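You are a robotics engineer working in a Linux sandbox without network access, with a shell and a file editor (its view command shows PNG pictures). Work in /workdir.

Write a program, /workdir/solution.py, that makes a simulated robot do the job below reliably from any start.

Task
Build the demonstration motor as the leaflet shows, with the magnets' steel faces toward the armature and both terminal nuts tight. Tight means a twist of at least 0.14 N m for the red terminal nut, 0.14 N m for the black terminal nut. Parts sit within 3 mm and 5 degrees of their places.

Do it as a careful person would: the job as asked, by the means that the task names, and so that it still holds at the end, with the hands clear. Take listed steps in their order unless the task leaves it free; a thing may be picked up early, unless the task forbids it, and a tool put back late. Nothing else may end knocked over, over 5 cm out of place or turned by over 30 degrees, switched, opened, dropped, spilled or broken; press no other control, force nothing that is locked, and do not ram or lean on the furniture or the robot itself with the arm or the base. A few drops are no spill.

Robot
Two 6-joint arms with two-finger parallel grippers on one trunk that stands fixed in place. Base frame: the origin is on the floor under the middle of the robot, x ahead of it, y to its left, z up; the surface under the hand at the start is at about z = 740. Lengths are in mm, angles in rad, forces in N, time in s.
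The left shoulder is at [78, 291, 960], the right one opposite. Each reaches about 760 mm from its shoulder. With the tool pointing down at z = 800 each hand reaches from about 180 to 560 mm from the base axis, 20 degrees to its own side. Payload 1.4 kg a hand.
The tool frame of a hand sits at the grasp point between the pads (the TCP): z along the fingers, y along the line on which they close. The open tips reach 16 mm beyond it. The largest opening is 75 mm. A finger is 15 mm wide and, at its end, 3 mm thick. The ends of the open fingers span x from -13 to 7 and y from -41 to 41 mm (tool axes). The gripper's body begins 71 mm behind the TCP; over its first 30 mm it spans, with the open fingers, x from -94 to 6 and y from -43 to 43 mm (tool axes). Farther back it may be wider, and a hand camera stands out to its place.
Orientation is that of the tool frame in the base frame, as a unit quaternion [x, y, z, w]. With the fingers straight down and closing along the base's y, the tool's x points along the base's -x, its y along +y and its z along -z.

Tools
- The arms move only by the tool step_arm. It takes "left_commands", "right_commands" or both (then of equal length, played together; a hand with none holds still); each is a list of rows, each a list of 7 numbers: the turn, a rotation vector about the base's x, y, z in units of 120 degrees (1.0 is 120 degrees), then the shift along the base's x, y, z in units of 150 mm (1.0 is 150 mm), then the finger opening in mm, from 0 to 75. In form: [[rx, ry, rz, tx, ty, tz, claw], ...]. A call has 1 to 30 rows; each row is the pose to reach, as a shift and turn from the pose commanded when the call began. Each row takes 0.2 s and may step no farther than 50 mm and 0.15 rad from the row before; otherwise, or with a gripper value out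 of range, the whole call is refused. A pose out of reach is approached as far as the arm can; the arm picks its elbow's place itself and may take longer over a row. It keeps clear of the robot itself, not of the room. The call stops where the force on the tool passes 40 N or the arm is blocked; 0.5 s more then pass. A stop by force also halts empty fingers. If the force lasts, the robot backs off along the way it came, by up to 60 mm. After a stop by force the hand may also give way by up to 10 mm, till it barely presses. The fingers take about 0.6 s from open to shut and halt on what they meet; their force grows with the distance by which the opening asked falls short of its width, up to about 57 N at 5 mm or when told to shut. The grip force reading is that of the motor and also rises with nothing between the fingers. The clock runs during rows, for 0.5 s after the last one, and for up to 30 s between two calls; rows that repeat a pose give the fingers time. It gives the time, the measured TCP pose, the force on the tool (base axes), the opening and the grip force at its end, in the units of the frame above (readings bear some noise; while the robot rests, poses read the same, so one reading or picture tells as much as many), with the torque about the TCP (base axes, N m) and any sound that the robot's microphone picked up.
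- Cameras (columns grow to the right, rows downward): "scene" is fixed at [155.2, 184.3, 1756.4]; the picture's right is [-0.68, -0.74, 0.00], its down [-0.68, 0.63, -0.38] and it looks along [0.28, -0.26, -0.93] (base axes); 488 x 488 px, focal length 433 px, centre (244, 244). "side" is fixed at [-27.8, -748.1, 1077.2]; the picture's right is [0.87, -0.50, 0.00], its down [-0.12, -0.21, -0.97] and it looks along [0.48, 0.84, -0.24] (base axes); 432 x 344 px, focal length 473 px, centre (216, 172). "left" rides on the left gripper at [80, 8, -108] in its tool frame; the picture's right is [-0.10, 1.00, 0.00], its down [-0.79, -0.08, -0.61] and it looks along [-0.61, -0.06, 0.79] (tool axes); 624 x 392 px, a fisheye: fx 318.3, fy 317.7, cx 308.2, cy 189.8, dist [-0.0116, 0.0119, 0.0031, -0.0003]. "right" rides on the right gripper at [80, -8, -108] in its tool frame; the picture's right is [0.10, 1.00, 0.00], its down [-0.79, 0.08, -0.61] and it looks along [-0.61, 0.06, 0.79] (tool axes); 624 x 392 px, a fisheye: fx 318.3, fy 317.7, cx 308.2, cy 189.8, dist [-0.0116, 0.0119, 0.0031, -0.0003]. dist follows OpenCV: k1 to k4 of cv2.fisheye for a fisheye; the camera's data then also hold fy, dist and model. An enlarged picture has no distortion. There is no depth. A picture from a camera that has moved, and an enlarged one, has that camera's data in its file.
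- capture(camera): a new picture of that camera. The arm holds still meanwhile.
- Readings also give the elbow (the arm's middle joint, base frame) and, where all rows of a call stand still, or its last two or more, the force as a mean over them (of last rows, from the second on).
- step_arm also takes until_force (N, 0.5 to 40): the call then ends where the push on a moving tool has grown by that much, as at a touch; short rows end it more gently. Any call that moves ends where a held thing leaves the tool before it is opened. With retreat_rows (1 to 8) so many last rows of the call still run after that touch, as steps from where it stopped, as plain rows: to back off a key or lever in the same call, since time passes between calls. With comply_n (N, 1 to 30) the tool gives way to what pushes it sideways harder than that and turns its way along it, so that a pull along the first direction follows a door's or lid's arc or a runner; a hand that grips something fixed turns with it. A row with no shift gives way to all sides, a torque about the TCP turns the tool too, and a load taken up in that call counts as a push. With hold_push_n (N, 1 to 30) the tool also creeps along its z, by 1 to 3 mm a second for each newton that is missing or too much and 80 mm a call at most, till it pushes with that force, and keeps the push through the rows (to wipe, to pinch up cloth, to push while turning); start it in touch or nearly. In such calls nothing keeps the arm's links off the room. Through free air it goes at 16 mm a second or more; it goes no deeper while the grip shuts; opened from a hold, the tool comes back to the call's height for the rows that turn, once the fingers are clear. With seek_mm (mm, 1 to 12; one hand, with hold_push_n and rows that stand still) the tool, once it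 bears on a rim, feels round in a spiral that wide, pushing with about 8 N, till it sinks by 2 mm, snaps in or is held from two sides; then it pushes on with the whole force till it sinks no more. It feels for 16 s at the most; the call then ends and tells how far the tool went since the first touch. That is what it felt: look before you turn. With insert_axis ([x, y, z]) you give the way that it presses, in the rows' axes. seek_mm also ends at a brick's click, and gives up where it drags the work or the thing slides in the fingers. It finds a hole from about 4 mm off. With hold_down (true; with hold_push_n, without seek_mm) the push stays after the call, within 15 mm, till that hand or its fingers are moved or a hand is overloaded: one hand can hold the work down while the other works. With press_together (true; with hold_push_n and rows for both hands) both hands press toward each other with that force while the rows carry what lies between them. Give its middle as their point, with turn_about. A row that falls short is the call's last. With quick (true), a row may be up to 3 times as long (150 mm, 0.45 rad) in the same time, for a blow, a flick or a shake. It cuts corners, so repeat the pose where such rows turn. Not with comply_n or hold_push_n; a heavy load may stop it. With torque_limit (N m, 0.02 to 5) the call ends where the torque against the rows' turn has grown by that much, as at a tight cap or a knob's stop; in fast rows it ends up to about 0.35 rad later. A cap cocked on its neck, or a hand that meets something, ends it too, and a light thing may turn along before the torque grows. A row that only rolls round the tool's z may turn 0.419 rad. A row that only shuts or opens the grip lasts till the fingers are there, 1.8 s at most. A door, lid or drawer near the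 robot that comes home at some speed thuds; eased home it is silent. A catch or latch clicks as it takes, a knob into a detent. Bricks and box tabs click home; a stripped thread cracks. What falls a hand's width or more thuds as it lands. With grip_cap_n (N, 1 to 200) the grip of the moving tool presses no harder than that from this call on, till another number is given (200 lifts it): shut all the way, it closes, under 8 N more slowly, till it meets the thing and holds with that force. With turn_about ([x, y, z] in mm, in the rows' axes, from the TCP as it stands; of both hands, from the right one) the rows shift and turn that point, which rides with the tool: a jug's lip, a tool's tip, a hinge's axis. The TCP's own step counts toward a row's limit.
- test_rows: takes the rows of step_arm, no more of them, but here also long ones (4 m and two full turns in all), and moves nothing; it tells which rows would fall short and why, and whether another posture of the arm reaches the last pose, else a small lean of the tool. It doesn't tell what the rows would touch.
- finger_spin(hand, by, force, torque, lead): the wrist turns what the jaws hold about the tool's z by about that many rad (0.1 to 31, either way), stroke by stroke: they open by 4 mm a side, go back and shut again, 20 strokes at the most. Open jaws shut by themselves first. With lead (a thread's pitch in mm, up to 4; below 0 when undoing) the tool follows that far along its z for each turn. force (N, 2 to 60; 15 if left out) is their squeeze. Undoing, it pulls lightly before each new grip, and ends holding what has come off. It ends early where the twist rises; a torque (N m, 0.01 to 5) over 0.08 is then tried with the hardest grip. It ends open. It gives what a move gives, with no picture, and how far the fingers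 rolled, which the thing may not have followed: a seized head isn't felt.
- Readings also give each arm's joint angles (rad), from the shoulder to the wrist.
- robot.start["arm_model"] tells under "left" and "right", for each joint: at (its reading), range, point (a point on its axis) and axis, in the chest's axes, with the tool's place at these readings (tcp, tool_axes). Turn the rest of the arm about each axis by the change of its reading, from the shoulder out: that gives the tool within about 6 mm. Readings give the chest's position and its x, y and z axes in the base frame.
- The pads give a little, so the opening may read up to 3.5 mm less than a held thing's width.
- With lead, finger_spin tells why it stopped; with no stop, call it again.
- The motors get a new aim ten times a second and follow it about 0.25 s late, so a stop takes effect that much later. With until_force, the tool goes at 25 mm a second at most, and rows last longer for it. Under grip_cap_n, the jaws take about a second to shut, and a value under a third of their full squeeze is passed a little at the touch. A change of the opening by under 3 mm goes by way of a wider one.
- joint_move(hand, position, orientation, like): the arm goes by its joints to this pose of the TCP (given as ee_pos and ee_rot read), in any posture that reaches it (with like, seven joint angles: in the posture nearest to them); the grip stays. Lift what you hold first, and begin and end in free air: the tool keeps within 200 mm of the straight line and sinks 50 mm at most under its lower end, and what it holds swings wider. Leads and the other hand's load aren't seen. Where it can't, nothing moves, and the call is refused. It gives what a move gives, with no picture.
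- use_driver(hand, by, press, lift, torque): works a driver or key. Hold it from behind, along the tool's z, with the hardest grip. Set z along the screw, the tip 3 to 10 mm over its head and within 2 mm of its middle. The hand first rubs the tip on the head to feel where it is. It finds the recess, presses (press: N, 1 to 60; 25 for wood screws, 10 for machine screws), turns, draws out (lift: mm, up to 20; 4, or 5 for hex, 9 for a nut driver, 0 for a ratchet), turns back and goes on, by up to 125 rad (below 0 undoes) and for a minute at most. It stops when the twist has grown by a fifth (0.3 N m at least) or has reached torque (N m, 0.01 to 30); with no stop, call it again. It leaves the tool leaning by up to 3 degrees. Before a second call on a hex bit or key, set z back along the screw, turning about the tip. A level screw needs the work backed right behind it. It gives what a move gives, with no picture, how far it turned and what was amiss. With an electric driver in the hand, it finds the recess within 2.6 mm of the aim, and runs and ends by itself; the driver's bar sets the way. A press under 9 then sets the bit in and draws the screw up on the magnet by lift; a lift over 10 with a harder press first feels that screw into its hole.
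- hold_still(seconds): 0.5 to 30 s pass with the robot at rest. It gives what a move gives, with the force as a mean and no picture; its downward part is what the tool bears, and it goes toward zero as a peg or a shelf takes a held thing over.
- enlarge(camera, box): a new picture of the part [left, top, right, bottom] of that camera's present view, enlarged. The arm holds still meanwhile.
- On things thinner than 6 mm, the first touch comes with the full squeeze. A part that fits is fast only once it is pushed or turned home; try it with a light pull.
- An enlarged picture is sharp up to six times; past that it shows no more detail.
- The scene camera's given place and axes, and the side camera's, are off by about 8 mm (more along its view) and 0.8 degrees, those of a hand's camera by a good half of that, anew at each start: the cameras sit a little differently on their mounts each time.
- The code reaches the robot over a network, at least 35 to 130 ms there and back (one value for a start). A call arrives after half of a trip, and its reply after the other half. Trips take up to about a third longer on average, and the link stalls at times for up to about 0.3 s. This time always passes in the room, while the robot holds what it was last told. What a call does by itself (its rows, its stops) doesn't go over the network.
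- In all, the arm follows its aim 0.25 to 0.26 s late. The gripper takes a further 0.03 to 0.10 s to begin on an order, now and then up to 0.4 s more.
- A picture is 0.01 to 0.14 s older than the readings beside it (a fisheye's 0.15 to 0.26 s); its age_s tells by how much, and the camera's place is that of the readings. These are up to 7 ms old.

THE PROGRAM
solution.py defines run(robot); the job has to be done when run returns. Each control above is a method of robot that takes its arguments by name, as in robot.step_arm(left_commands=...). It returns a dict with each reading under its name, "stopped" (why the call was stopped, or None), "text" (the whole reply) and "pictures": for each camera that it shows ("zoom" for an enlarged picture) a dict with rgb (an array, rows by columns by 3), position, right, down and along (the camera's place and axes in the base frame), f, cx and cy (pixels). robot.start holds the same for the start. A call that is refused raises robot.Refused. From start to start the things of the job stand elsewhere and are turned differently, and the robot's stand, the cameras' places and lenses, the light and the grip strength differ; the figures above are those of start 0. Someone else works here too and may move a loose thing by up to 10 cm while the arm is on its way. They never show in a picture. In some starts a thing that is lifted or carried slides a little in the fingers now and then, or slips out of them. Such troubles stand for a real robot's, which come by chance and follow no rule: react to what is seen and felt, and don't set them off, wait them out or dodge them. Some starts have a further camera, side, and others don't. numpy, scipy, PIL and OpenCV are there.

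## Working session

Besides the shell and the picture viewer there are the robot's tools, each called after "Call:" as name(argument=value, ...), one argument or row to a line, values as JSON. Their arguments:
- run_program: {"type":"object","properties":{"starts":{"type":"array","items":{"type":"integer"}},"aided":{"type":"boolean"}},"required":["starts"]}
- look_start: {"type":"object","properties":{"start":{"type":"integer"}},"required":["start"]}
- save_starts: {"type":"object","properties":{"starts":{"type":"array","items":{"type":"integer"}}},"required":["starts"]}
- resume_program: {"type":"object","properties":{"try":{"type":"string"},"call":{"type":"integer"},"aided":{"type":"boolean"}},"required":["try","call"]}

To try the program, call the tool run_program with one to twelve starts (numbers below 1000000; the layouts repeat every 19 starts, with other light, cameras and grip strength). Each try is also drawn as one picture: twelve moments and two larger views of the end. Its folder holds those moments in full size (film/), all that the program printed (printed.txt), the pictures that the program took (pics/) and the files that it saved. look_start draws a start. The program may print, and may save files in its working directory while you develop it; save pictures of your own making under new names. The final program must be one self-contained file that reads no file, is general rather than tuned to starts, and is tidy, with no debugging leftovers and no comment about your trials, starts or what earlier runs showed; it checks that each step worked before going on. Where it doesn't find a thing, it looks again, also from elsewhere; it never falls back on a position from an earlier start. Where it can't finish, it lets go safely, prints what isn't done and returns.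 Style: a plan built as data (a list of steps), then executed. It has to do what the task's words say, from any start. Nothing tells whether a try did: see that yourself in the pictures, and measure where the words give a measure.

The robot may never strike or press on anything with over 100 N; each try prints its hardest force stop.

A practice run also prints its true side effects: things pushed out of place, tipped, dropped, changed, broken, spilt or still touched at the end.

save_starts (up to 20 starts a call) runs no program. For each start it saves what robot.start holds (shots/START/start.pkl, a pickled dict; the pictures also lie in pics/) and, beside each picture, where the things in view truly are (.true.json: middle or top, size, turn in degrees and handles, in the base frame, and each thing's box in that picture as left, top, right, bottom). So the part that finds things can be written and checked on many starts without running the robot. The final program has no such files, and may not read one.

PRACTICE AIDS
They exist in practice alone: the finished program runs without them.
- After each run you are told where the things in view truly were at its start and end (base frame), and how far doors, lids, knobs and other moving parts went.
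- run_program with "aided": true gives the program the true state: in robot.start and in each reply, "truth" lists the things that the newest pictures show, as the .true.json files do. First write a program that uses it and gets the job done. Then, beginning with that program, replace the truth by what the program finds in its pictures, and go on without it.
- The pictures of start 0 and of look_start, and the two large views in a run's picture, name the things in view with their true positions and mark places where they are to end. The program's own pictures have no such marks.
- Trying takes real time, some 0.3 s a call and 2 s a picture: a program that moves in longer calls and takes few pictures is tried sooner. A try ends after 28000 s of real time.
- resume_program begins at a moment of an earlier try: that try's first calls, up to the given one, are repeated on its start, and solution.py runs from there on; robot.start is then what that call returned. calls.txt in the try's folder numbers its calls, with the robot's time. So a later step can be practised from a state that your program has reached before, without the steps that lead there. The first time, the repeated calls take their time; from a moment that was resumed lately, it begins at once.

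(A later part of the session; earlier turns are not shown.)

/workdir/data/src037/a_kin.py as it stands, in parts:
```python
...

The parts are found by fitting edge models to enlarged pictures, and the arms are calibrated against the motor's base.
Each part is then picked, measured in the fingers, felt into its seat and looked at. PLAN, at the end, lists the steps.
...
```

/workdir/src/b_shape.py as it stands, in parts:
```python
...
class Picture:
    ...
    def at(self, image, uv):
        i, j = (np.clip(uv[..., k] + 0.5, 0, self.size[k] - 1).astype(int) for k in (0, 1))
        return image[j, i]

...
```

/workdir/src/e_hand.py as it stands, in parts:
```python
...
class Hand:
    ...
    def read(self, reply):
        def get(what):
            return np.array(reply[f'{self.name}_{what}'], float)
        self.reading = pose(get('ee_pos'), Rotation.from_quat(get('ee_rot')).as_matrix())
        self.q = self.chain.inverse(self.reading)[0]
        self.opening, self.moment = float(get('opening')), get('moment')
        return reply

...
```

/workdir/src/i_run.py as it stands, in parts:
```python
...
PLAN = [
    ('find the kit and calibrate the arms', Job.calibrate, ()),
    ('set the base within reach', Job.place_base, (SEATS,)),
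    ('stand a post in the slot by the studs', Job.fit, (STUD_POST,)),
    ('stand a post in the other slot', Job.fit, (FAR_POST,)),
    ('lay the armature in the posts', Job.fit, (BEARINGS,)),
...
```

```bash
cd /workdir && cat src/h_work.py src/i_run.py; cat dbg.py
```

```text
# ----------------------------------------------------------------------------
# The work
# ----------------------------------------------------------------------------

VIEWS = ((0.0, 0.25, 0.0), (-1.3, 0.1, 0.3), (1.3, 0.1, -0.3), (0.3, -0.15, 0.0))
SWEEP_POINTS = [np.array([x, y, TABLE]) for x in (340, 580) for y in (-420, -150, 150, 420)]
OFFERS = 12
THREAD, PITCH = 4.8, 0.8
RUN_DOWN = 2 * np.pi * THREAD / PITCH
# Twists as the wrist reads them (N m, its own friction included): briefly, and for long where the pads slip.
TIGHT, STEADILY_TIGHT = 0.24, 0.205


class Seat:
    """A part's place in the base's frame; it goes in by depth, into a hole or else over a stud.

    Leaning (degrees toward x and y), it finds the opening with its lowest corner from some mm off."""

    def __init__(self, kind, place, depth, leans, stud=None):
        self.kind, self.place, self.depth, self.stud = kind, place, depth, stud
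        self.leans = np.radians([(x, y, 0) for x, y in leans])
        self.mouth = np.r_[place[:2, 3] if stud is None else stud, place[2, 3] + depth]

    def short_of(self, lean):
        """The offset at which a leaning part is set on the rim, to be drawn back from there against the wall."""
        return -2.3 * np.sign(lean.round(3)) if self.stud is None else 1.5 * unit(lean)

    def offered(self, lean, shift):
        """What takes the part from its place to the seat's mouth, leaning and shifted."""
        return pose(self.mouth + shift, turn(np.cross(UP, lean))) @ pose(self.depth * UP - self.mouth)

    def holds(self, T, distance=2.3, degrees=4.5):
        """Whether a part with pose T in the base's frame is home; a nut may be anywhere on its thread."""
        for twin in self.kind.twins:
            D = inv(self.place) @ T @ twin
            shift = apply(D, self.kind.shape.middle) - self.kind.shape.middle
            if self.kind in NUTS:
                shift[2] -= np.clip(shift[2], -THREAD, 0)
            tipped_by = np.arccos(np.clip(D[0, 0] if self.kind is ARMATURE else D[2, 2], -1, 1))
            turned_by = 0.0 if self.kind in NUTS else abs(yaw_of(D))
            if np.linalg.norm(shift) < distance and max(tipped_by, turned_by) < np.radians(degrees):
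                return True
        return False


class Spanner:
    """A hand that turns a nut clockwise in strokes, each through an arc up to the tool pose end."""

    def __init__(self, hand, end, arc, width):
        self.hand, self.arc, self.width, self.wide = hand, arc, width, width + PLAY_TO_SPIN
        self.first = flat(0, 0, arc, 0) @ pose(rot=end[:3, :3])
        self.centre, self.trim, self.angle = end[:3, 3], np.zeros(3), 0.0

    def tool(self, angle, height=0.0):
        return pose(self.centre + self.trim + height * UP) @ flat(0, 0, -angle, 0) @ self.first

    def sweep(self, start, end):
        return [self.hand.motor(self.tool(a)) for a in np.linspace(start, end, int(abs(end - start) / 0.14) + 2)]

    def swing_back(self):
        back = self.sweep(self.angle, 0)
        self.hand.play([self.hand.aim] * 2 + back + back[-1:], [self.wide] * (len(back) + 3))

    def grip(self, force):
        hand = self.hand
        self.trim += np.clip(0.7 * (self.centre - hand.tool[:3, 3]), -4, 4)
        hand.play([hand.motor(self.tool(0))] * 7, [self.wide] * 2 + [0.0] * 5, grip_cap_n=force)
        if not -2.5 < hand.opening - self.width < 2.5:
            raise Trouble('the fingers did not close on the nut as they should')

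    def stroke(self):
        """Turns through the arc, and tells whether the nut ran freely."""
        free = self.hand.play(self.sweep(0, self.arc)[1:], torque_limit=0.1)
        self.angle = float(np.clip(-yaw_of(self.hand.tool @ inv(self.first)), 0, self.arc))
        return free

    def twist(self):
        """Turns on in small steps, pressing the base down, and tells whether the nut has come tight.

        A twist counts only while the fingertips are too high to catch on the brush holder."""
        hand, twists = self.hand, [0.0] * 9
        for angle in np.arange(0.06, self.arc, 0.06):
            hand.follow([self.tool(angle - behind, -10) for behind in (0.03, 0, 0)])
            self.angle = angle
            twists.append(hand.moment[2])
            if np.mean(twists[-3:]) >= TIGHT or np.mean(twists[-9:]) >= STEADILY_TIGHT:
                return hand.tool[2, 3] > self.centre[2] - 5.5
        return False


class Job:
    def __init__(self, robot):
        self.bench = Bench(robot)
        self.hands, self.load = self.bench.hands, None
        self.calibrated, self.turned = [], {}

    def employ(self, hand=None):
        """Parks the hands, all but this one."""
        for other in self.hands:
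            if other is not hand:
                other.park(self.bench.relief())
        return hand

    # Looking

    def look_round(self, seat=None):
        """Finds the base and all parts with the scene camera, and with the hands' cameras what that misses."""
        bench = self.bench
        self.employ()
        picture, allowed = bench.survey(seat)

        def seen(point):
            uv = picture.pixel(point + np.c_[np.vstack([ring(60, 12), ring(120, 24)]), np.zeros(36)])
            return (picture.at(allowed, uv) & picture.shows(uv)).mean() + 0.3 * (point[1] > 300)

        for point in sorted(SWEEP_POINTS, key=seen):
            if bench.base is not None and not (bench.wanted() and self.calibrated):
                break
            hand = self.employ(self.hands[int(point[1] < 0)])
            if self.face(hand, point, 380):
                view = hand.look(point + np.c_[ring(220, 8), np.zeros(8)])
                open_table = bench.open_table(view, hand)
                if bench.base is None:
                    bench.find_base(view, open_table)
                bench.find_parts(view, open_table, bench.wanted(), hand.body())
        if bench.base is None:
            raise Trouble('the base is not to be seen')
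        if seat and bench.missing(seat.kind):
            bench.find_on_top(picture, seat.kind)
        return picture

    def face(self, hand, point, distance, *attitude):
        """Brings a hand's camera before a point, high above all parts, if the arm can."""
        relief = Relief([], np.maximum(self.bench.ground, 75))
        T = hand.vantage(point, distance, relief, *attitude)
        if T is not None:
            hand.travel(T, relief, 75)
        return T is not None

    def calibrate(self):
        """Learns from views of the base and of the fingertips how the arms and the cameras truly stand."""
        bench, base = self.bench, self.learn_from_scene()
        for hand in self.hands:
            for attitude in VIEWS * (hand not in self.calibrated):
                if self.face(self.employ(hand), bench.base[:3, 3], 265, *attitude):
                    hand.see_fingertips()
                    base = self.learn_from_base(hand, base)
            self.calibrated.append(hand)
        bench.loose, bench.fixtures = [], []
        self.look_round()

    def learn_from_scene(self):
        """Adds the scene camera's view to the estimate, and gives the unknown that stands for the base's pose."""
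        bench, picture = self.bench, self.look_round()
        base = bench.estimate.standing(bench.base, spread((15, 15, 0.05), (0.02, 0.02, 3)))
        fit = judged_fit(picture, BASE.shape, bench.base, spread((3, 3, 10), 1.0), [])
        if fit.worth > SURE:
            bench.estimate.learn(bench.scene, base, inv(picture.T) @ fit.T, fit.info)
        return base

    def learn_from_base(self, hand, base):
        """Adds a hand's view to the estimate, and gives the unknown that stands for the base's pose."""
        estimate, shape, rng = self.bench.estimate, BASE.shape, np.random.default_rng(0)
        eye, others, best = hand.arm.eye(hand.q), hand.body(), None
        picture = hand.look(apply(base(estimate)[0], shape.corners), 20)
        Z, cov = estimate.expect(eye, base)
        expected, wide = picture.T @ Z, 2 * cov + spread((2, 2, 0.3), (0.1, 0.1, 1))
        for k in range(16):
            start = expected @ nudge(np.linalg.cholesky(wide) @ rng.normal(size=6) * (k > 0))
            start = fit_edges(picture, shape, start, wide, others, expected).T
            fit = judged_fit(picture, shape, start, spread(3, 1.5), others)
            best = fit if best is None or fit.worth > best.worth else best
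            if best.worth > 0.6:
                break
        if best.worth < SURE:
            raise Trouble('the base is not where it was')
        miss = gap(expected, best.T)
        if miss @ np.linalg.solve(cov + best.cov, miss) > 30:
            base = estimate.standing(base(estimate)[0], spread((15, 15, 0.05), (0.02, 0.02, 8)))
        estimate.learn(eye, base, inv(picture.T) @ best.T, best.info)
        self.bench.base = levelled(base(estimate)[0])
        return base

    def see_base(self, hand, place=np.eye(4), doubt=1.0):
        """The base's pose as this hand sees it round a place; what the hand holds is measured as well."""
        bench, load = self.bench, self.load
        points, hiding = bench.deck_near(place), []
        if load:
            points = np.vstack([points, apply(load.T, load.kind.shape.corners)])
        picture = hand.look(points, 5 * doubt ** 2)
        if load:
            if not load.refit(picture, bench.around(load.T)):
                raise Trouble(f'the {load.kind.name} is not seen between the fingers')
            hiding = [(load.kind.shape, load.T, 1.5)]
        base = bench.sight_base(hand, picture, hiding, doubt)
        if base is None:
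            raise Trouble('the base is not where it was')
        return base

    # Picking up and putting down

    def see_part(self, hand, thing):
        """Looks at a loose part from close by, and tells whether it lies as was thought."""
        bench, expected = self.bench, thing.T
        thing.T = bench.sight_part(hand, thing)
        if thing.T is None:
            bench.loose.remove(thing)
            bench.phantoms.append(Thing(thing.kind, expected))
            raise Trouble(f'the {thing.kind.name} is not where it was')
        change = gap(expected, thing.T)
        return np.linalg.norm(change[:3]) < 9 and np.linalg.norm(change[3:]) < 0.15

    def take(self, thing, choose):
        """Picks a thing up with the move that choose gives for where it lies, and returns that move."""
        bench, kind = self.bench, thing.kind
        for _ in range(10):
            move = choose()
            if move is None:
                hand = self.stand_over(thing.T)
                if not hand or (self.see_part(hand, thing) and choose() is None):
                    self.push_free(thing)
                continue
            hand, tool = self.employ(move.hand), thing.T @ move.grip
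            claw = move.width + play_at(bench.relief(thing), tool, move.width)
            with suppress(OutOfReach):
                if move.target is not None:
                    end = move.target @ move.grip
                    hand.way_to(lifted(end, HOVER), bench.relief(), gripper(0, move.width), [end])
                hand.travel(backed(tool, HOVER), bench.relief(), claw, then=[tool])
                if self.see_part(hand, thing):
                    break
        else:
            raise Trouble(f'no grip reaches the {kind.name}')
        hand.descend(thing.T @ move.grip, (22, 9, 0))
        hand.shut()
        if not move.width - 4 < hand.opening < move.width + 2.5:
            hand.failures.append(tool)
            raise Trouble(f'the fingers did not close on the {kind.name} as they should')
        slack = gap(thing.T @ move.grip, hand.tool) * (1, 0, 1, 0, 1, 0)
        self.load = Load(hand, kind, move.grip @ nudge(slack))
        bench.loose.remove(thing)
        hand.slide(lifted(hand.tool, 20), lifted(hand.tool, 35), step=10)
        self.see_load()
        return move

    def push_free(self, thing):
        """Pushes a part that no grip reaches into the open, with the tips of the shut fingers."""
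        push = best_push(self.hands, thing, self.bench)
        if push is None:
            raise Trouble(f'the {thing.kind.name} is out of reach')
        hand, start, end = push
        self.employ(hand).travel(lifted(start, HOVER), self.bench.relief(), 0.0, then=[start, end])
        trim = hand.descend(start, (22, 9, 0))
        hand.slide(pose(trim) @ end, step=5)
        hand.slide(lifted(hand.tool, HOVER), step=12)
        hand.failures.append(start)
        raise Trouble(f'the {thing.kind.name} had to be pushed free')

    def see_load(self):
        load = self.load
        load.refit(load.hand.look(apply(load.T, load.kind.shape.corners), 40), self.bench.around(load.T))

    def let_go(self):
        load, self.load = self.load, None
        load.hand.release(play_at(self.bench.relief(), lifted(load.hand.tool, 3), load.width))
        load.hand.slide(backed(load.hand.tool, HOVER), step=12)

    def put_down(self, target=None, keep_free=()):
        """Stands the held part on the table: at the target, or else at the easiest open place."""
        bench, load = self.bench, self.load
        hand, kind, relief = load.hand, load.kind, Relief(self.bench.items() + list(keep_free), self.bench.ground)
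        if target is None:
            places = resting_places(kind, relief, kind.rests, np.radians(np.arange(0, 360, 20)))
            tools = places @ load.grip
            cost = reach_cost(hand, tools) + crowding_cost(relief, lifted(tools, 2), load.width)
            target = places[(cost + 3 * (places[:, 2, 2] < 0.9) + np.abs(places[:, 1, 3]) / 300).argmin()]
        hand.travel(lifted(target @ load.grip, 22), bench.relief(), load=load.points(), then=[target @ load.grip])
        self.see_load()
        hand.descend(target @ load.grip, (14, 6, -1.5))
        self.let_go()
        bench.loose.append(Thing(kind, target))

    def place_base(self, seats):
        """Slides the base to where the arms reach all its seats, after clearing the way."""
        bench = self.bench
        for _ in range(6):
            drag = best_drag(bench, seats)
            if drag is None:
                return
            move, blocking = drag
            if blocking:
                thing = blocking[0]
                self.take(thing, lambda: easiest_move(self.hands, thing.kind, thing.T, bench.relief(thing)))
                self.put_down(keep_free=[(BASE.shape, T) for T in drag_path(bench.base, move.target, 8)])
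            else:
                self.slide_base(move)

    def slide_base(self, move):
        bench, hand = self.bench, self.employ(move.hand)
        tool, end = bench.base @ move.grip, move.target @ move.grip
        hand.travel(lifted(tool, HOVER), bench.relief(), move.width + PLAY_TO_PINCH, then=[tool, end])
        base = self.see_base(hand, move.grip, 1.5)
        hand.descend(base @ move.grip, (22, 10, 0))
        hand.shut()
        if abs(hand.opening - move.width) > 3.5:
            hand.failures.append(tool)
            raise Trouble('the fingers did not close on the base as they should')
< truncated lines 310-455 >
...ists it tight with the hardest grip."""
        bench, turned = self.bench, self.turned.setdefault(seat, [])
        self.fit(seat)
        spanner = self.reach_nut(seat)
        hand = spanner.hand

        def regrip(force, look):
            spanner.swing_back()
            if look:
                spanner.centre = self.see_nut(hand, seat)
            spanner.grip(force)

        for stroke in range(int(2 * RUN_DOWN / spanner.arc)):
            regrip(20, stroke % 3 == 0)
            free = spanner.stroke()
            turned.append(spanner.angle)
            if not free or sum(turned) > 1.5 * RUN_DOWN:
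                regrip(200, True)
                tight = spanner.twist()
                turned.append(spanner.angle)
                if tight:
                    break
        else:
            raise Trouble(f'the {seat.kind.name} does not get tight')
        hand.release(PLAY_TO_SPIN)
        hand.slide(lifted(hand.tool, HOVER), step=12)
        self.see_base(hand, seat.place, 2.0)
        self.see_nut(hand, seat)
        if sum(turned) < 0.8 * RUN_DOWN and (seat.place - bench.seated[seat])[2, 3] < 0.7 * THREAD:
            hand.failures.append(spanner.tool(spanner.angle))
            raise Trouble(f'the {seat.kind.name} is not down on its brush holder')

    def reach_nut(self, seat):
        """Sets the open fingers of the hand that has the widest free arc round a nut."""
        bench = self.bench
        costs = arc_costs(self.hands, bench.base[None], seat, bench.relief(seat), bench.base)[:, 0]
        if costs.min() >= NEVER:
            raise Trouble(f'there is no room to turn the {seat.kind.name}')
        h, n, k = np.unravel_index(costs.argmin(), costs.shape)
        hand, arc = self.employ(self.hands[h]), ARC_STEP * ARC_LENGTHS[n]
        spanner = Spanner(hand, bench.base @ spin_poses(seat)[k], arc, seat.kind.widths[0])
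        hand.travel(spanner.tool(0, HOVER), bench.relief(), spanner.wide,
                    then=[spanner.tool(angle) for angle in (0, arc / 2, arc)])
        self.see_base(hand, seat.place)
        spanner.centre = self.see_nut(hand, seat)
        spanner.trim = hand.descend(spanner.tool(0), (22, 9, 0))
        return spanner

    def see_nut(self, hand, seat):
        """Follows a nut on its stud, and gives the point where the fingers are to turn it."""
        bench, shape = self.bench, seat.kind.shape
        place = bench.seated[seat]
        T = bench.base @ place
        picture = hand.look(np.vstack([apply(T, shape.corners), bench.deck_near(place)]), 0)
        base = bench.sight_base(hand, picture)
        T = T if base is None else base @ place
        fit = judged_fit(picture, shape, T, level_spread(T, 2.5, 1.8, 0.3, 0.1), hand.body() + bench.around(T, seat))
        if fit.worth < 0.3:
            del bench.seated[seat]
            raise Trouble(f'the {seat.kind.name} is not on its stud')
        sunk = np.clip((fit.T - T)[2, 3] + (place - seat.place)[2, 3], -THREAD, 0)
        bench.seated[seat] = lifted(seat.place, sunk)
        return np.r_[fit.T[:2, 3], T[2, 3] + (spin_poses(seat)[0] - place)[2, 3]]

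    # Getting out of trouble

    def shun_poses(self):
        """Makes the working hand prefer other poses to the one that it is in."""
        for hand in self.hands:
            if not hand.parked:
                hand.failures.append(hand.tool)

    def clear_hands(self):
        """Puts down what is held, and takes both hands out of the way."""
        for hand in self.hands:
            if self.load and self.load.hand is hand and self.load.is_held():
                hand.rise(35)
                self.see_load()
                self.put_down()
            elif not hand.parked:
                self.load = None if self.load and self.load.hand is hand else self.load
                hand.release(10)
                hand.rise(max(0.0, TABLE + 120 - hand.tool[2, 3]) + 5)
        self.employ()


# ----------------------------------------------------------------------------
# The plan, as the leaflet has it
# ----------------------------------------------------------------------------

UPRIGHT = [(0, 0)]
CORNERS = [(7, 5), (-7, -5), (-7, 5), (7, -5)]
STUD_POST = Seat(POST, flat(64, 0, 0, DECK - 12), 12, UPRIGHT + CORNERS)
FAR_POST = Seat(POST, flat(-64, 0, 0, DECK - 12), 12, UPRIGHT + CORNERS)
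BEARINGS = Seat(ARMATURE, flat(0, 0, 0, DECK + 33.8), 10.5, UPRIGHT)
SOUTH = Seat(BLUE_MAGNET, flat(-22, 32, np.pi, DECK - 8.5), 8.5, [(5, 7), (-5, 7)])
NORTH = Seat(RED_MAGNET, flat(-22, -32, 0, DECK - 8.5), 8.5, [(5, -7), (-5, -7)])
MINUS_BRUSH = Seat(HOLDER, flat(34, 31.85, np.pi, DECK - 3), 22.5, [(0, 10), (7, 7), (-7, 7)], (34, 46))
PLUS_BRUSH = Seat(HOLDER, flat(34, -31.85, 0, DECK - 3), 22.5, [(0, -10), (7, -7), (-7, -7)], (34, -46))
MINUS = Seat(BLACK_NUT, flat(34, 46, 0, DECK + 15), 4.5, ring(12, 8), (34, 46))
PLUS = Seat(RED_NUT, flat(34, -46, 0, DECK + 15), 4.5, ring(12, 8), (34, -46))
SEATS = [STUD_POST, FAR_POST, BEARINGS, SOUTH, NORTH, MINUS_BRUSH, PLUS_BRUSH, MINUS, PLUS]

PLAN = [
    ('find the kit and calibrate the arms', Job.calibrate, ()),
    ('set the base within reach', Job.place_base, (SEATS,)),
    ('stand a post in the slot by the studs', Job.fit, (STUD_POST,)),
    ('stand a post in the other slot', Job.fit, (FAR_POST,)),
    ('lay the armature in the posts', Job.fit, (BEARINGS,)),
    ('stand the blue magnet at S', Job.fit, (SOUTH,)),
    ('stand the red magnet at N', Job.fit, (NORTH,)),
    ('put a brush holder on the minus stud', Job.fit, (MINUS_BRUSH,)),
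    ('put a brush holder on the plus stud', Job.fit, (PLUS_BRUSH,)),
    ('screw the black nut tight on the minus stud', Job.tighten, (MINUS,)),
    ('screw the red nut tight on the plus stud', Job.tighten, (PLUS,)),
    ('see that the loose-fitting parts are still home', Job.inspect, (SEATS[:5],)),
    ('take the hands clear', Job.employ, ()),
]
ATTEMPTS = 10


def perform(job, name, action, arguments, refusal):
    """Does one step; after trouble it clears the hands, looks round and tries again, in other ways if that lasts."""
    seat = next((argument for argument in arguments if isinstance(argument, Seat)), None)
    for attempt in range(ATTEMPTS):
        try:
            if attempt > 2:
                job.shun_poses()
            if attempt:
                job.clear_hands()
                job.look_round(seat)
            action(job, *arguments)
            return True
        except (Trouble, refusal, ValueError, IndexError) as trouble:
            print(f'{name}: {trouble}')
    return False


def run(robot):
    job = Job(robot)
    for number, (name, action, arguments) in enumerate(PLAN):
        if not perform(job, name, action, arguments, robot.Refused):
            perform(job, 'let go', Job.clear_hands, (), robot.Refused)
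            print('Not done:', '; '.join(step[0] for step in PLAN[number:]))
            return
    print('The motor is built and both nuts are tight.')


import pickle as _pk, time as _tm, sys as _sys
from PIL import Image as _Im
np.set_printoptions(precision=1, suppress=True, linewidth=170)
_DEG=np.array([1,1,1,57.3,57.3,57.3]);_S=dict(n=0,last=None,calls=0,t=0,fits=[])
def _save(pic,fits,tag):
    im=pic.rgb.clip(0,255).astype(np.uint8).copy()
    for sh,T,oth in fits:
        for u in seen_edges(pic,sh,T,oth,700)[1]: im[int(round(u[1])),int(round(u[0]))]=(0,255,255)
    cv2.putText(im,f"{_S['n']} {tag}",(5,20),0,.7,(255,255,0),2);_Im.fromarray(im).save(f"v{_S['n']:03d}.jpg",quality=88);_S['n']+=1;return _S['n']-1
_judged=judged
def judged(pic,sh,fit,oth):
    r=_judged(pic,sh,fit,oth);_S['fits'].append((pic,sh,fit,oth));return r
def _best(sh):
    f=[x for x in _S['fits'] if x[1] is sh];return max(f,key=lambda x:x[2].worth) if f else None
def _wrap(cls,name,after=None,before=None):
    f=getattr(cls,name)
    def g(s,*a,**k):
        c=before(s,*a,**k) if before else None
        try: r=f(s,*a,**k)
        except Trouble as e:
            if after: after(s,c,'TROUBLE',*a,**k)
            raise
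        if after: after(s,c,r,*a,**k)
        return r
    setattr(cls,name,g)
def _clr(*a,**k): _S['fits']=[]
def _show(sh,tag,extra=''):
    b=_best(sh)
    if b: print(f"  {tag} v{_save(b[0],[(sh,b[2].T,b[3])],tag)} w{b[2].worth:.2f} s{b[2].share:.2f} n{b[2].count} {extra}")
_read=Hand.read
def _rd(s,reply): _S['t']=reply.get('time',0);_S['calls']+=1;s.reply=reply;return _read(s,reply)
Hand.read=_rd
_wrap(Job,'learn_from_base',lambda s,c,r,h,b:_show(BASE.shape,'calib '+h.name),_clr)
_wrap(Bench,'sight_base',lambda s,c,r,*a,**k:_show(BASE.shape,'base',None if r is None else gap(c,r)*_DEG),lambda s,*a,**k:(_clr(),s.base)[1])
_wrap(Bench,'sight_part',lambda s,c,r,h,t:_show(t.kind.shape,'part',None if r is None else (r[:3,3],gap(c,r)*_DEG)),lambda s,h,t:(_clr(),t.T)[1])
_wrap(Bench,'sight_seat',lambda s,c,r,h,seat:_show(seat.kind.shape,'seat',r if r is None or isinstance(r,str) else (seat.kind.name[:5],gap(seat.place,r)*_DEG,seat.holds(r),[round(x[2].worth,2) for x in _S['fits'] if x[1] is seat.kind.shape])),_clr)
_wrap(Load,'refit',lambda s,c,r,*a:_show(s.kind.shape,'held',f"{gap(c,s.grip)*_DEG} op{s.hand.opening} "+' '.join(f'{x[2].share:.2f}' for x in _S['fits'])),lambda s,*a:(_clr(),s.grip)[1])
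_wrap(Job,'see_nut',lambda s,c,r,h,seat:_show(seat.kind.shape,'nut',f"{r} tool {h.tool[:3,3]} z{s.bench.seated.get(seat,seat.place)[2,3]-seat.place[2,3]:.1f}"),_clr)
def _sv(s,c,r,*a):
    if isinstance(r,str): return
    print(f"  survey v{_save(r[0],[(sh,T,[]) for sh,T in s.items()],'survey')} c{_S['call']} base",None if s.base is None else (s.base[:2,3],round(np.degrees(yaw_of(s.base)))),[f"{t.kind.name[:3]}{t.kind.name[-1]} {t.T[0,3]:.0f},{t.T[1,3]:.0f}"+('' if t.T[2,2]>.9 else ' lying') for t in s.loose],'wanted',[k.name for k in s.wanted()])
_wrap(Bench,'survey',_sv)
_wrap(Job,'take',lambda s,c,r,t,ch:None if isinstance(r,str) else print(f" took {t.kind.name} {r.hand.name} z{(t.T@r.grip)[:3,2]} w{r.width} op{r.hand.opening} cost{r.cost:.1f} final {r.final} slack{gap(r.grip,s.load.grip)*_DEG} t{_S['t']:.0f}"))
_wrap(Hand,'descend',lambda s,c,r,T,*a,**k:np.linalg.norm((s.tool-lifted(T,a[0][-1]))[:3,3])>2.8 and print('  down err',(s.tool-lifted(T,a[0][-1]))[:3,3]))
_wrap(Job,'slide_base',None,lambda s,m:print(' drag',m.hand.name,m.width,m.target[:2,3],round(np.degrees(yaw_of(m.target)))))
_wrap(Job,'put_down',None,lambda s,*a,**k:print(' put_down'))
def _pl(s,c,r,*a,**k):
    fr=_sys._getframe(2)
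    if fr.f_code.co_name=='feel': fr=fr.f_back
    if fr.f_code.co_name=='offer' and not isinstance(r,str):
        L=fr.f_locals;D=inv(L['base'])@L['load'].T@inv(L['place']);m=L['seat'].mouth
        print(f"   ins lean{np.degrees(L['lean'][:2])} at{(apply(D,m)-m)[:2]} rot{turn_of(D[:3,:3])*57.3} sunk{L['sunk']():.1f}")
    if fr.f_code.co_name=='twist': print(f"   tw {fr.f_locals['angle']:.2f} Mz {s.moment[2]:.2f} yaw {np.degrees(yaw_of(s.tool@np.diag([1,-1,-1,1]))):.1f} {s.tool[:3,3]} op{s.opening}")
_wrap(Spanner,'stroke',lambda s,c,r:print(f"   st{len(_sys._getframe(2).f_locals['turned'])} {r} Mz{s.hand.moment[2]:.2f} op{s.hand.opening} {s.hand.tool[:3,3]-s.centre} turned {sum(_sys._getframe(2).f_locals['turned']):.1f}"))
_wrap(Job,'offer',lambda s,c,r,seat,p,lean:print(f"  OFFER {seat.kind.name} {np.degrees(lean[:2])} {r}"))
_wrap(Hand,'bend',_pl);_wrap(Hand,'follow',_pl)
_perform=perform
def perform(job,name,*a):
    print(f"== {name} c{_S.get('call')} t{_S['t']:.0f} cpu{_tm.process_time():.0f}");return _perform(job,name,*a)
_print=print
_LOG=open('log.txt','w')
def print(*a):
    _print(*a,file=_LOG,flush=True)
    if not str(a[0]).startswith((' ','==')): _print(*a)

_init=Job.__init__
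def _ji(s,robot):
    global JOB;JOB=s;rec=open('replies.pkl','wb');_pk.dump(dict(robot.start),rec)
    class P:
        start=robot.start
        def __getattr__(p,name):
            def call(**k):
                try: r=getattr(robot,name)(**k)
                except robot.Refused as e: _pk.dump((name,str(e)),rec);rec.flush();raise
                _pk.dump((name,dict(r,pictures={c:dict(d,rgb=None) for c,d in r.get('pictures',{}).items()})),rec);rec.flush();_S['call']=_S.get('call',0)+1
                if name=='test_rows' and 'every row is in reach' not in r['text']: print('  test_rows',len(list(k.values())[0]),r['text'][r['text'].find('('):][:130].replace('\n',' '))
                if r.get('stopped'): print('  STOP',r['stopped'][:150])
                if 'sound' in r['text'] or 'heard' in r['text']: print('  SOUND',[l for l in r['text'].split('\n') if 'sound' in l or 'heard' in l])
                return r
            return call
    _init(s,P())
Job.__init__=_ji
def _tr(s,c,r,T,*a,**k):
    e=(s.reading-s.aim)[:3,3]
    if np.linalg.norm(e)>9: print('  travel lag',e)
_wrap(Hand,'travel',_tr)
def _fp(s,c,r,pic,al,kinds,*a,**k):
    if pic.T[2,3]<1400: print(f"  sweep v{_save(pic,[(sh,T,[]) for sh,T in s.items()],'sweep')} c{_S['call']} wanted",[k.name for k in s.wanted()])
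_wrap(Bench,'find_parts',_fp)
_wrap(Job,'push_free',None,lambda s,t:print(' push_free',t.kind.name))

_SH={id(k.shape):k.name for k in (BASE,ARMATURE,POST,HOLDER,RED_MAGNET,BLUE_MAGNET,*NUTS,PLATE)};_SH.update({id(FINGERTIPS):'tips',id(POST.fixture):'rack',id(ARMATURE.fixture):'cradle',id(PALM):'palm',id(FINGERS[1]):'f1',id(FINGERS[-1]):'f-1'})
_fe=fit_edges;_DUMP=open('fits.pkl','wb')
def fit_edges(pic,sh,start,cov,oth=(),centre=None):
    r=_fe(pic,sh,start,cov,oth,centre);f=_sys._getframe(1)
    while f.f_code.co_name in('judged_fit','fitted','close_fit','<genexpr>','<listcomp>'): f=f.f_back
    if f.f_code.co_name=='refit': r.worth=r.share+(cov[3,3]+cov[4,4]+cov[5,5]<.005)*(1+len(_S['fits']));_S['fits'].append((pic,sh,r,oth))
    if f.f_code.co_name not in('level_fit','free_fit'):
        _pk.dump(dict(who=f.f_code.co_name,key=(round(pic.f,1),*np.round(pic.centre+.5,1),*np.round(pic.told[:3,3],1)),T=pic.T,sh=_SH[id(sh)],start=start,cov=cov,oth=[(_SH[id(a)],b,c) for a,b,c in oth],out=r.T,share=r.share,v=_S['n']),_DUMP);_DUMP.flush()
    return r

def _gr(s,c,r,force):
    h=s.hand;e=(inv(h.tool)@np.r_[s.centre,1])[:3]
    if r=='TROUBLE' or abs(e).max()>3.5: print(f"   grip {r} op{h.opening} centre-in-tool{e} trim{s.trim} aim-read{gap(h.reading,h.aim)*_DEG}")
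_wrap(Spanner,'grip',_gr)
def _sb(s,c,r,hand,*a,**k):
    fr=_sys._getframe(2)
    if fr.f_code.co_name=='insert' and not isinstance(r,str):
        L=fr.f_locals;T=L['tool'](np.zeros(3),2.8-L['seat'].depth)[None];w=L['load'].width
        print('  check room',np.round(hand.arm.room(T)[1],2).tolist(),np.round(hand.arm.room(lifted(T,HOVER))[1],2).tolist(),'clear',L['relief'].clearance(apply(T,gripper(w,min(75,w+9))),1),'leans',len(L['leans']),L['leans'][0].any())
_wrap(Job,'see_base',_sb)
def _ft(s,c,r):
    e=s.arm.est;k=s.arm.mount;print('  calib tips',s.name,(e.value[k]-e.prior[k])[:3,3],len(e.sightings)-c,s.opening)
_wrap(Hand,'see_fingertips',_ft,lambda s:len(s.arm.est.sightings))
```

```bash
cd /workdir && PYTHONPATH=. python3 - <<'E'
from ed import *
import re
p='src/a_kin.py'
s=open(p).read()
old=s[s.index('The parts are found'):s.index('"""',10)]
new='''The parts are found by fitting edge models to enlarged pictures, and the arms are calibrated from views of the motor's
base and of their own fingertips. Each part is then picked, measured in the fingers, felt into its seat and looked at.
PLAN, at the end, lists the steps.
'''
open(p,'w').write(s.replace(old,new))
E
head -7 src/a_kin.py; awk 'length>120 {print FILENAME": "FNR}' src/*.py; sed -n 305,460p src/h_work.py; ./mk.sh d
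```

```text
"""Builds the demonstration motor of the leaflet.

The parts are found by fitting edge models to enlarged pictures, and the arms are calibrated from views of the motor's
base and of their own fingertips. Each part is then picked, measured in the fingers, felt into its seat and looked at.
PLAN, at the end, lists the steps.
"""
from contextlib import suppress
        hand.descend(base @ move.grip, (22, 10, 0))
        hand.shut()
        if abs(hand.opening - move.width) > 3.5:
            hand.failures.append(tool)
            raise Trouble('the fingers did not close on the base as they should')
        grip = inv(levelled(base)) @ hand.tool
        hand.slide(*(lifted(drag_path(base, move.target)[1:], 1.0) @ grip), step=9)
        bench.base = levelled(hand.tool @ inv(grip))
        hand.release(PLAY_TO_PINCH)
        hand.slide(lifted(hand.tool, HOVER), step=12)
        self.see_base(hand, move.grip, 1.5)

    # Seating a part

    def fit(self, seat):
        """Brings a part of the right kind to its seat, by way of the table if it has to be gripped anew."""
        bench, kind = self.bench, seat.kind
        for thing in [thing for thing in bench.loose if thing.kind is kind]:
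            if seat not in bench.seated and seat.holds(inv(bench.base) @ thing.T, 8 + seat.depth, 20):
                bench.loose.remove(thing)
                self.confirm([seat])
        for _ in range(5):
            if seat not in bench.seated:
                self.bring(seat)
        if seat not in bench.seated:
            raise Trouble(f'the {kind.name} does not stay in its seat')

    def bring(self, seat):
        bench = self.bench

        def way(thing):
            return next_move(self.hands, thing.kind, thing.T, bench.base @ seat.place, bench.relief(thing))

        things = [thing for thing in bench.loose if thing.kind is seat.kind]
        if not things:
            raise Trouble(f'no {seat.kind.name} is to be seen')
        things = [thing for thing in things if bench.on_base(apply(thing.T, thing.kind.heart))] or things
        thing = min(things, key=lambda thing: getattr(way(thing), 'cost', NEVER)) if things[1:] else things[0]
        move = self.take(thing, lambda: way(thing))
        if move.final:
            self.insert(seat, inv(bench.base) @ move.target)
            self.let_go()
            self.confirm([seat], move.hand)
        else:
            self.put_down(move.target)

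    def stand_over(self, T, *attitude):
        """Brings the camera of the nearer hand, or else of the other, before a place; gives that hand or None."""
        for hand in sorted(self.hands, key=lambda hand: np.linalg.norm(hand.chain.foot - T[:3, 3])):
            with suppress(OutOfReach):
                if self.face(self.employ(hand), T[:3, 3], 230, *attitude):
                    return hand
        return None

    def confirm(self, seats, hand=None):
        """Looks, from several sides if need be, whether these parts are home; one that is not counts as loose."""
        bench, votes, astray = self.bench, dict.fromkeys(seats, 0), {}
        for attitude in ([None] if hand else []) + list(VIEWS):
            if votes and attitude:
                hand = self.stand_over(bench.base @ (seats[0].place if len(seats) == 1 else np.eye(4)), *attitude)
            for seat in list(votes) if hand else []:
                T = bench.sight_seat(hand, seat)
                if T is not None and seat.holds(T):
                    votes[seat] += 1
                elif T is not None:
                    votes[seat] -= 1
                    astray[seat] = Thing(seat.kind, bench.base @ T)
                if votes[seat] > 0:
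                    bench.seated.setdefault(seat, seat.place)
                    del votes[seat]
        for seat in votes:
            bench.seated.pop(seat, None)
            if seat not in astray:
                bench.phantoms.append(Thing(seat.kind, bench.base @ seat.place))
                raise Trouble(f'the {seat.kind.name} is not in its seat')
            bench.loose.append(astray[seat])

    def inspect(self, seats):
        """Looks whether these parts are all still home, and puts back any that is not."""
        self.confirm([seat for seat in seats if seat in self.bench.seated])
        for seat in seats:
            self.fit(seat)

    def insert(self, seat, place):
        """Lowers the held part into its seat, which it fits with less than a millimetre to spare."""
        bench, load, hand = self.bench, self.load, self.load.hand
        relief = bench.relief()

        def tool(lean, height):
            return bench.base @ seat.offered(lean, 3 * unit(lean) + height * UP) @ place @ load.grip

        def cost(lean, height=0.0, play=0.0):
            T = tool(lean, height)[None]
            return (reach_cost(hand, T) + crowding_cost(relief, T, load.width, play))[0]

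        leans = [lean for lean in seat.leans if cost(lean) < NEVER] or [np.zeros(3)]
        leans.sort(key=lambda lean: round(cost(lean) / 1.5))
        points = np.vstack([gripper(0, load.width), load.points()])
        clear = max(25.0, 12 - relief.clearance(apply(tool(leans[0], 0), points), 9))
        hand.travel(tool(leans[0], clear), relief, load=load.points(), then=[tool(np.zeros(3), -seat.depth)])
        self.see_base(hand, place)
        if cost(np.zeros(3), 2.8 - seat.depth, LEAST_PLAY) >= NEVER:
            hand.failures.append(tool(np.zeros(3), 0))
            raise Trouble(f'the {seat.kind.name} cannot be seated as it is held')
        hand.slide(tool(leans[0], clear), tool(leans[0], 18), step=10)
        for k in range(OFFERS):
            if self.offer(seat, place, leans[k % len(leans)]):
                return
            hand.slide(lifted(hand.tool, 14), step=6)
        hand.failures.append(tool(np.zeros(3), 0))
        raise Trouble(f'the {seat.kind.name} does not go into its seat')

    def offer(self, seat, place, lean):
        """Sets the held part on its seat's rim, feels for the opening and presses it home; tells whether it went in."""
        load, hand, base = self.load, self.load.hand, self.bench.base
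        short, upright = seat.short_of(lean), np.zeros(3)

        def tool(lean, shift):
            return base @ seat.offered(lean, shift) @ place @ load.grip

        def sunk():
            """How far the part is in; beside the opening it is not in at all."""
            off = apply(inv(base) @ load.T @ inv(place), seat.mouth) - seat.mouth
            return seat.depth - off[2] if np.linalg.norm(off[:2]) < 5 else 0.0

        def feel(path):
            hand.bend([hand.arm.angles(tool(*step)) + lag for step in path])

        hand.descend(tool(lean, short), (13, 5.5), step=3)
        base, lag = self.see_base(hand, place), hand.lag()
        path = [(lean, short + h * UP) for h in np.linspace(4, -5, 8)]
        if lean.any():
            drawn = -short - 3.5 * unit(short)
            path += [(lean, short + s * (drawn - short) - 5 * UP) for s in np.arange(1, 9) / 8]
            path += [(lean * (1 - s), drawn - (5 + 3 * s) * UP) for s in np.arange(1, 9) / 8]
            path += [(upright, drawn * (1 - s) - 8 * UP) for s in np.arange(1, 5) / 4]
        feel(path)
        if sunk() < 2.2:
            feel([(upright, np.array([4 * s * np.cos(17 * s), 4 * s * np.sin(17 * s), -4 - 3 * s]))
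                  for s in np.arange(1, 25) / 24])
        if sunk() > 2.2:
            hand.follow([tool(upright, -h * UP) for h in np.linspace(sunk() + 2, seat.depth + 9, 12)])
            if sunk() < seat.depth - 1.2:
                wiggle = np.vstack([ring(3, 8), ring(3, 8), np.zeros((2, 2))])
                hand.follow([tool(upright, np.r_[xy, -seat.depth - 14]) for xy in wiggle])
        return sunk() > max(2.2, seat.depth - 3.2)

    # Tightening a nut

    def tighten(self, seat):
        """Runs a nut down its stud stroke by stroke, then twists it tight with the hardest grip."""
        bench, turned = self.bench, self.turned.setdefault(seat, [])
        self.fit(seat)
        spanner = self.reach_nut(seat)
        hand = spanner.hand
```

Call:
run_program(
  starts=[76,71,79,57],
)

```text
start 76: the program ran to its end; ended at 1246 s after 574 calls; force stops 0; side effects: none; picture: runs/040_start76/film.png
truly, at the start (base frame, mm): motor base middle [561.0, 96.0, 760.0], turned -69.0 degrees; armature middle [590.0, 315.0, 774.0], turned -90.0 degrees; bearing post middle [470.0, 330.0, 771.0], turned -90.0 degrees; red field magnet middle [376.0, 15.0, 770.0], turned 122.0 degrees; brush holder middle [555.0, -93.0, 762.0], turned 37.0 degrees; bearing post middle [470.0, 270.0, 771.0], turned -90.0 degrees; blue field magnet middle [311.0, -224.0, 770.0], turned 67.0 degrees; brush holder middle [436.0, -347.0, 762.0], turned 60.0 degrees; red terminal nut middle [459.0, -134.0, 747.0], turned 143.0 degrees; black terminal nut middle [601.0, -83.0, 747.0], turned -3.0 degrees
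truly, at the end (base frame, mm): motor base middle [348.0, -15.0, 760.0], turned 31.0 degrees; armature middle [348.0, -15.0, 796.0], turned 31.0 degrees; bearing post middle [403.0, 18.0, 777.0], turned -149.0 degrees; red field magnet middle [345.0, -54.0, 783.0], turned 31.0 degrees; brush holder middle [393.0, -25.0, 781.0], turned 31.0 degrees; bearing post middle [293.0, -48.0, 777.0], turned -149.0 degrees; blue field magnet middle [312.0, 1.0, 783.0], turned -149.0 degrees; brush holder middle [361.0, 30.0, 781.0], turned -149.0 degrees; red terminal nut middle [401.0, -37.0, 779.0], turned -148.0 degrees; black terminal nut middle [354.0, 42.0, 779.0], turned 35.0 degrees
The motor is built and both nuts are tight.

start 71: the program ran to its end; ended at 1414 s after 667 calls; force stops 0; side effects: none; picture: runs/040_start71/film.png
truly, at the start (base frame, mm): motor base middle [461.0, 32.0, 760.0], turned 67.0 degrees; armature middle [590.0, 315.0, 774.0], turned -90.0 degrees; bearing post middle [470.0, 330.0, 771.0], turned -90.0 degrees; red field magnet middle [597.0, 9.0, 770.0], turned 109.0 degrees; brush holder middle [628.0, -97.0, 762.0], turned 41.0 degrees; bearing post middle [470.0, 270.0, 771.0], turned -90.0 degrees; blue field magnet middle [542.0, -139.0, 770.0], turned -149.0 degrees; brush holder middle [303.0, -100.0, 762.0], turned 180.0 degrees; red terminal nut middle [565.0, -283.0, 747.0], turned 113.0 degrees; black terminal nut middle [549.0, -218.0, 747.0], turned -179.0 degrees
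truly, at the end (base frame, mm): motor base middle [356.0, -28.0, 760.0], turned 48.0 degrees; armature middle [356.0, -27.0, 796.0], turned 48.0 degrees; bearing post middle [398.0, 20.0, 777.0], turned -132.0 degrees; red field magnet middle [365.0, -65.0, 783.0], turned 48.0 degrees; brush holder middle [402.0, -23.0, 781.0], turned 47.0 degrees; bearing post middle [313.0, -75.0, 777.0], turned -132.0 degrees; blue field magnet middle [317.0, -23.0, 783.0], turned -132.0 degrees; brush holder middle [354.0, 19.0, 781.0], turned -132.0 degrees; red terminal nut middle [412.0, -33.0, 779.0], turned -40.0 degrees; black terminal nut middle [344.0, 28.0, 779.0], turned 25.0 degrees
lay the armature in the posts: stopped in row 11 (left hand): the held thing left the tool; the commanded pose is now the measured one
stand the red magnet at N: the red magnet cannot be seated as it is held
The motor is built and both nuts are tight.

start 79: the program ran to its end; ended at 1180 s after 563 calls; force stops 0; side effects: none; picture: runs/040_start79/film.png
truly, at the start (base frame, mm): motor base middle [499.0, -150.0, 760.0], turned 30.0 degrees; armature middle [590.0, 115.0, 774.0], turned -90.0 degrees; bearing post middle [470.0, 130.0, 771.0], turned -90.0 degrees; red field magnet middle [529.0, -512.0, 770.0], turned -10.0 degrees; brush holder middle [661.0, -370.0, 762.0], turned -65.0 degrees; bearing post middle [470.0, 70.0, 771.0], turned -90.0 degrees; blue field magnet middle [486.0, -301.0, 770.0], turned -12.0 degrees; brush holder middle [553.0, -396.0, 762.0], turned 72.0 degrees; red terminal nut middle [480.0, -488.0, 750.0], turned -4.0 degrees; black terminal nut middle [648.0, -196.0, 747.0], turned -146.0 degrees
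truly, at the end (base frame, mm): motor base middle [403.0, -68.0, 760.0], turned 48.0 degrees; armature middle [403.0, -69.0, 796.0], turned 48.0 degrees; bearing post middle [446.0, -21.0, 777.0], turned -132.0 degrees; red field magnet middle [412.0, -106.0, 783.0], turned 47.0 degrees; brush holder middle [449.0, -64.0, 781.0], turned 48.0 degrees; bearing post middle [360.0, -116.0, 777.0], turned -133.0 degrees; blue field magnet middle [365.0, -63.0, 783.0], turned -132.0 degrees; brush holder middle [402.0, -21.0, 781.0], turned -132.0 degrees; red terminal nut middle [460.0, -74.0, 779.0], turned 69.0 degrees; black terminal nut middle [392.0, -12.0, 779.0], turned 137.0 degrees
The motor is built and both nuts are tight.

start 57: the program ran to its end; ended at 909 s after 532 calls; force stops 0; side effects: none; picture: runs/040_start57/film.png
truly, at the start (base frame, mm): motor base middle [561.0, 96.0, 760.0], turned -69.0 degrees; armature middle [590.0, 315.0, 774.0], turned -90.0 degrees; bearing post middle [470.0, 330.0, 771.0], turned -90.0 degrees; red field magnet middle [376.0, 15.0, 770.0], turned 122.0 degrees; brush holder middle [555.0, -93.0, 762.0], turned 37.0 degrees; bearing post middle [470.0, 270.0, 771.0], turned -90.0 degrees; blue field magnet middle [311.0, -224.0, 770.0], turned 67.0 degrees; brush holder middle [436.0, -347.0, 762.0], turned 60.0 degrees; red terminal nut middle [459.0, -134.0, 747.0], turned 143.0 degrees; black terminal nut middle [601.0, -83.0, 747.0], turned -3.0 degrees
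truly, at the end (base frame, mm): motor base middle [349.0, -11.0, 760.0], turned 30.0 degrees; armature middle [350.0, -11.0, 796.0], turned 30.0 degrees; bearing post middle [294.0, -43.0, 777.0], turned -150.0 degrees; red field magnet middle [346.0, -50.0, 783.0], turned 30.0 degrees; brush holder middle [395.0, -21.0, 781.0], turned 30.0 degrees; bearing post middle [405.0, 21.0, 777.0], turned -150.0 degrees; blue field magnet middle [314.0, 5.0, 783.0], turned -150.0 degrees; brush holder middle [363.0, 34.0, 781.0], turned -150.0 degrees; red terminal nut middle [459.0, -134.0, 747.0], turned 143.0 degrees; black terminal nut middle [276.0, 38.0, 750.0], turned 52.0 degrees
screw the black nut tight on the minus stud: the black nut is not in its seat
screw the black nut tight on the minus stud: the black nut is out of reach
screw the black nut tight on the minus stud: the black nut is out of reach
screw the black nut tight on the minus stud: the black nut is out of reach
screw the black nut tight on the minus stud: the black nut is out of reach
screw the black nut tight on the minus stud: the black nut is out of reach
screw the black nut tight on the minus stud: the black nut is out of reach
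screw the black nut tight on the minus stud: the black nut is out of reach
screw the black nut tight on the minus stud: the black nut is out of reach
screw the black nut tight on the minus stud: the black nut is out of reach
Not done: screw the black nut tight on the minus stud; screw the red nut tight on the plus stud; see that the loose-fitting parts are still home; take the hands clear
```

```bash
cd /workdir; for s in 76 71 79 57; do grep "calib tips" runs/040_start$s/log.txt | awk 'NR==4||NR==8'; done; grep -n "== screw the black" runs/040_start57/log.txt; sed -n "$(grep -n '== screw the black' runs/040_start57/log.txt | cut -d: -f1),+70p" runs/040_start57/log.txt | cut -c1-200
```

```text
  calib tips left [ 4.3  3.7 -2. ] 1 74.9
  calib tips right [ 3.  -3.4 -4.9] 1 74.8
  calib tips left [-2.1 -3.6 -1. ] 1 75.1
  calib tips right [ 4.4 -0.6  7.7] 1 74.8
  calib tips left [ 5.  -1.7 -6.5] 1 75.1
  calib tips right [ 1.9  1.6 -5.6] 1 74.9
  calib tips left [-2.4 -1.9  2.7] 1 74.7
  calib tips right [ 3.1 -2.3 -0.2] 1 75.1
213:== screw the black nut tight on the minus stud c347 t676 cpu76
== screw the black nut tight on the minus stud c347 t676 cpu76
  part v102 w0.78 s0.84 n88 (array([602.9, -96.4, 740.2]), array([-0.2, -2.8,  0.2, -0. ,  0.1, -0.6]))
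  held v103 w1.90 s0.90 n68 [ 0.4  0.   0.   0.   0.1 -0. ] op18.8 0.90 0.91 0.91
 took black nut right z[ 0.4  0.1 -0.9] w19.6 op18.8 cost1.8 final True slack[ 0.4  0.   1.6  0.  -0.2 -0. ] t690
  held v104 w1.88 s0.88 n68 [ 0.2 -0.1 -0.3  0.2  0.1 -0.1] op18.8 0.88 0.88 0.88
  base v105 w0.68 s0.75 n235 [-2.7  3.5 -1.9  0.4 -0.6  0.1]
  check room [0.29] [0.29] clear [9.9] leans 6 True
  held v106 w1.87 s0.87 n68 [ 0.   0.  -0.1  0.1  0.1 -0. ] op18.8 0.87 0.87 0.87
  base v107 w0.69 s0.75 n189 [-0.7 -0.3 -1.4 -0.  -0.2 -0.3]
   ins lean[-12.   0.] at[1.6 0.7] rot[-0.3 -0.7  0.3] sunk3.0
   ins lean[-12.   0.] at[ 2.  -0.9] rot[-0.3 -0.7  0.2] sunk2.9
   ins lean[-12.   0.] at[3.8 0.2] rot[-0.1 -0.9  0.3] sunk3.3
  OFFER black nut [-12.   0.] True
  base v108 w0.74 s0.81 n161 [ 0.6  0.2 -1.  -0.4  0.1 -0.3]
  seat v109 w0.04 s0.17 n92 None
  base v110 w0.76 s0.80 n201 [-0.2 -0.7  1.2 -0.1  0.4  0.5]
  seat v111 w0.09 s0.24 n83 None
  base v112 w0.81 s0.86 n145 [-0.1 -0.4  1.7 -0.5  0.4  0.1]
  seat v113 w0.07 s0.19 n82 None
  base v114 w0.79 s0.84 n190 [ 1.3  1.   1.3 -0.1  0.5  0.2]
  seat v115 w0.03 s0.10 n83 None
  base v116 w0.81 s0.87 n165 [-2.  -0.2  1.9 -0.   0.8 -0.4]
  seat v117 w0.12 s0.38 n67 None
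screw the black nut tight on the minus stud: the black nut is not in its seat
  survey v118 c397 base (array([350.4, -18.5]), 29) ['redt 457,-143', 'blat 283,28 lying'] wanted []
  part v119 w0.67 s0.67 n91 (array([282.9,  25.4, 750. ]), array([ 2.5,  0.2, -1.5, -0.1, -0.3, -0. ]))
 push_free black nut
screw the black nut tight on the minus stud: the black nut is out of reach
  survey v120 c413 base (array([350. , -18.3]), 29) ['redt 457,-143', 'blat 283,28 lying'] wanted []
  part v121 w0.69 s0.70 n92 (array([282.7,  25. , 750.3]), array([ 2.7,  0.3, -1.7, -0.1,  0.1, -0. ]))
 push_free black nut
screw the black nut tight on the minus stud: the black nut is out of reach
  survey v122 c429 base (array([350. , -18.3]), 29) ['redt 457,-144', 'blat 283,28 lying'] wanted []
  part v123 w0.68 s0.69 n88 (array([282.4,  24. , 750.4]), array([ 3.6,  0.1, -2.1, -0.1, -0.2, -0. ]))
 push_free black nut
screw the black nut tight on the minus stud: the black nut is out of reach
  survey v124 c445 base (array([350. , -18.3]), 29) ['redt 457,-144', 'blat 283,28 lying'] wanted []
  part v125 w0.68 s0.69 n92 (array([282.4,  25.3, 750.5]), array([ 2.5,  0. , -1.3, -0.1,  0.5,  0. ]))
 push_free black nut
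screw the black nut tight on the minus stud: the black nut is out of reach
  survey v126 c461 base (array([350. , -18.3]), 29) ['redt 457,-144', 'blat 283,28 lying'] wanted []
  part v127 w0.69 s0.70 n94 (array([282.2,  25.5, 750.2]), array([ 2.6, -0.2, -1. , -0. , -0.1, -0. ]))
 push_free black nut
screw the black nut tight on the minus stud: the black nut is out of reach
  survey v128 c477 base (array([350. , -18.3]), 29) ['redt 457,-144', 'blat 283,28 lying'] wanted []
  part v129 w0.71 s0.72 n92 (array([282.5,  24.9, 750.1]), array([ 2.8, -0.1, -1.5,  0. ,  0. , -0. ]))
 push_free black nut
screw the black nut tight on the minus stud: the black nut is out of reach
  survey v130 c493 base (array([350. , -18.3]), 29) ['redt 457,-144', 'blat 283,28 lying'] wanted []
  part v131 w0.68 s0.69 n92 (array([282.6,  25.5, 750.4]), array([ 2.4,  0.3, -1.3, -0.1,  0.2, -0. ]))
 push_free black nut
screw the black nut tight on the minus stud: the black nut is out of reach
  survey v132 c509 base (array([350. , -18.3]), 29) ['redt 457,-144', 'blat 283,28 lying'] wanted []
  part v133 w0.66 s0.67 n92 (array([282.5,  25.1, 750.2]), array([ 2.7, -0.2, -1.5, -0. , -0.1, -0. ]))
 push_free black nut
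screw the black nut tight on the minus stud: the black nut is out of reach
  survey v134 c525 base (array([350. , -18.3]), 29) ['redt 457,-144', 'blat 283,28 lying'] wanted []
  part v135 w0.69 s0.69 n92 (array([282.6,  25.4, 750.2]), array([ 2.4,  0. , -1.3, -0. ,  0.2, -0. ]))
 push_free black nut
screw the black nut tight on the minus stud: the black nut is out of reach
== let go c528 t900 cpu115
Not done: screw the black nut tight on the minus stud; screw the red nut tight on the plus stud; see that the loose-fitting parts are still home; take the hands clear
```

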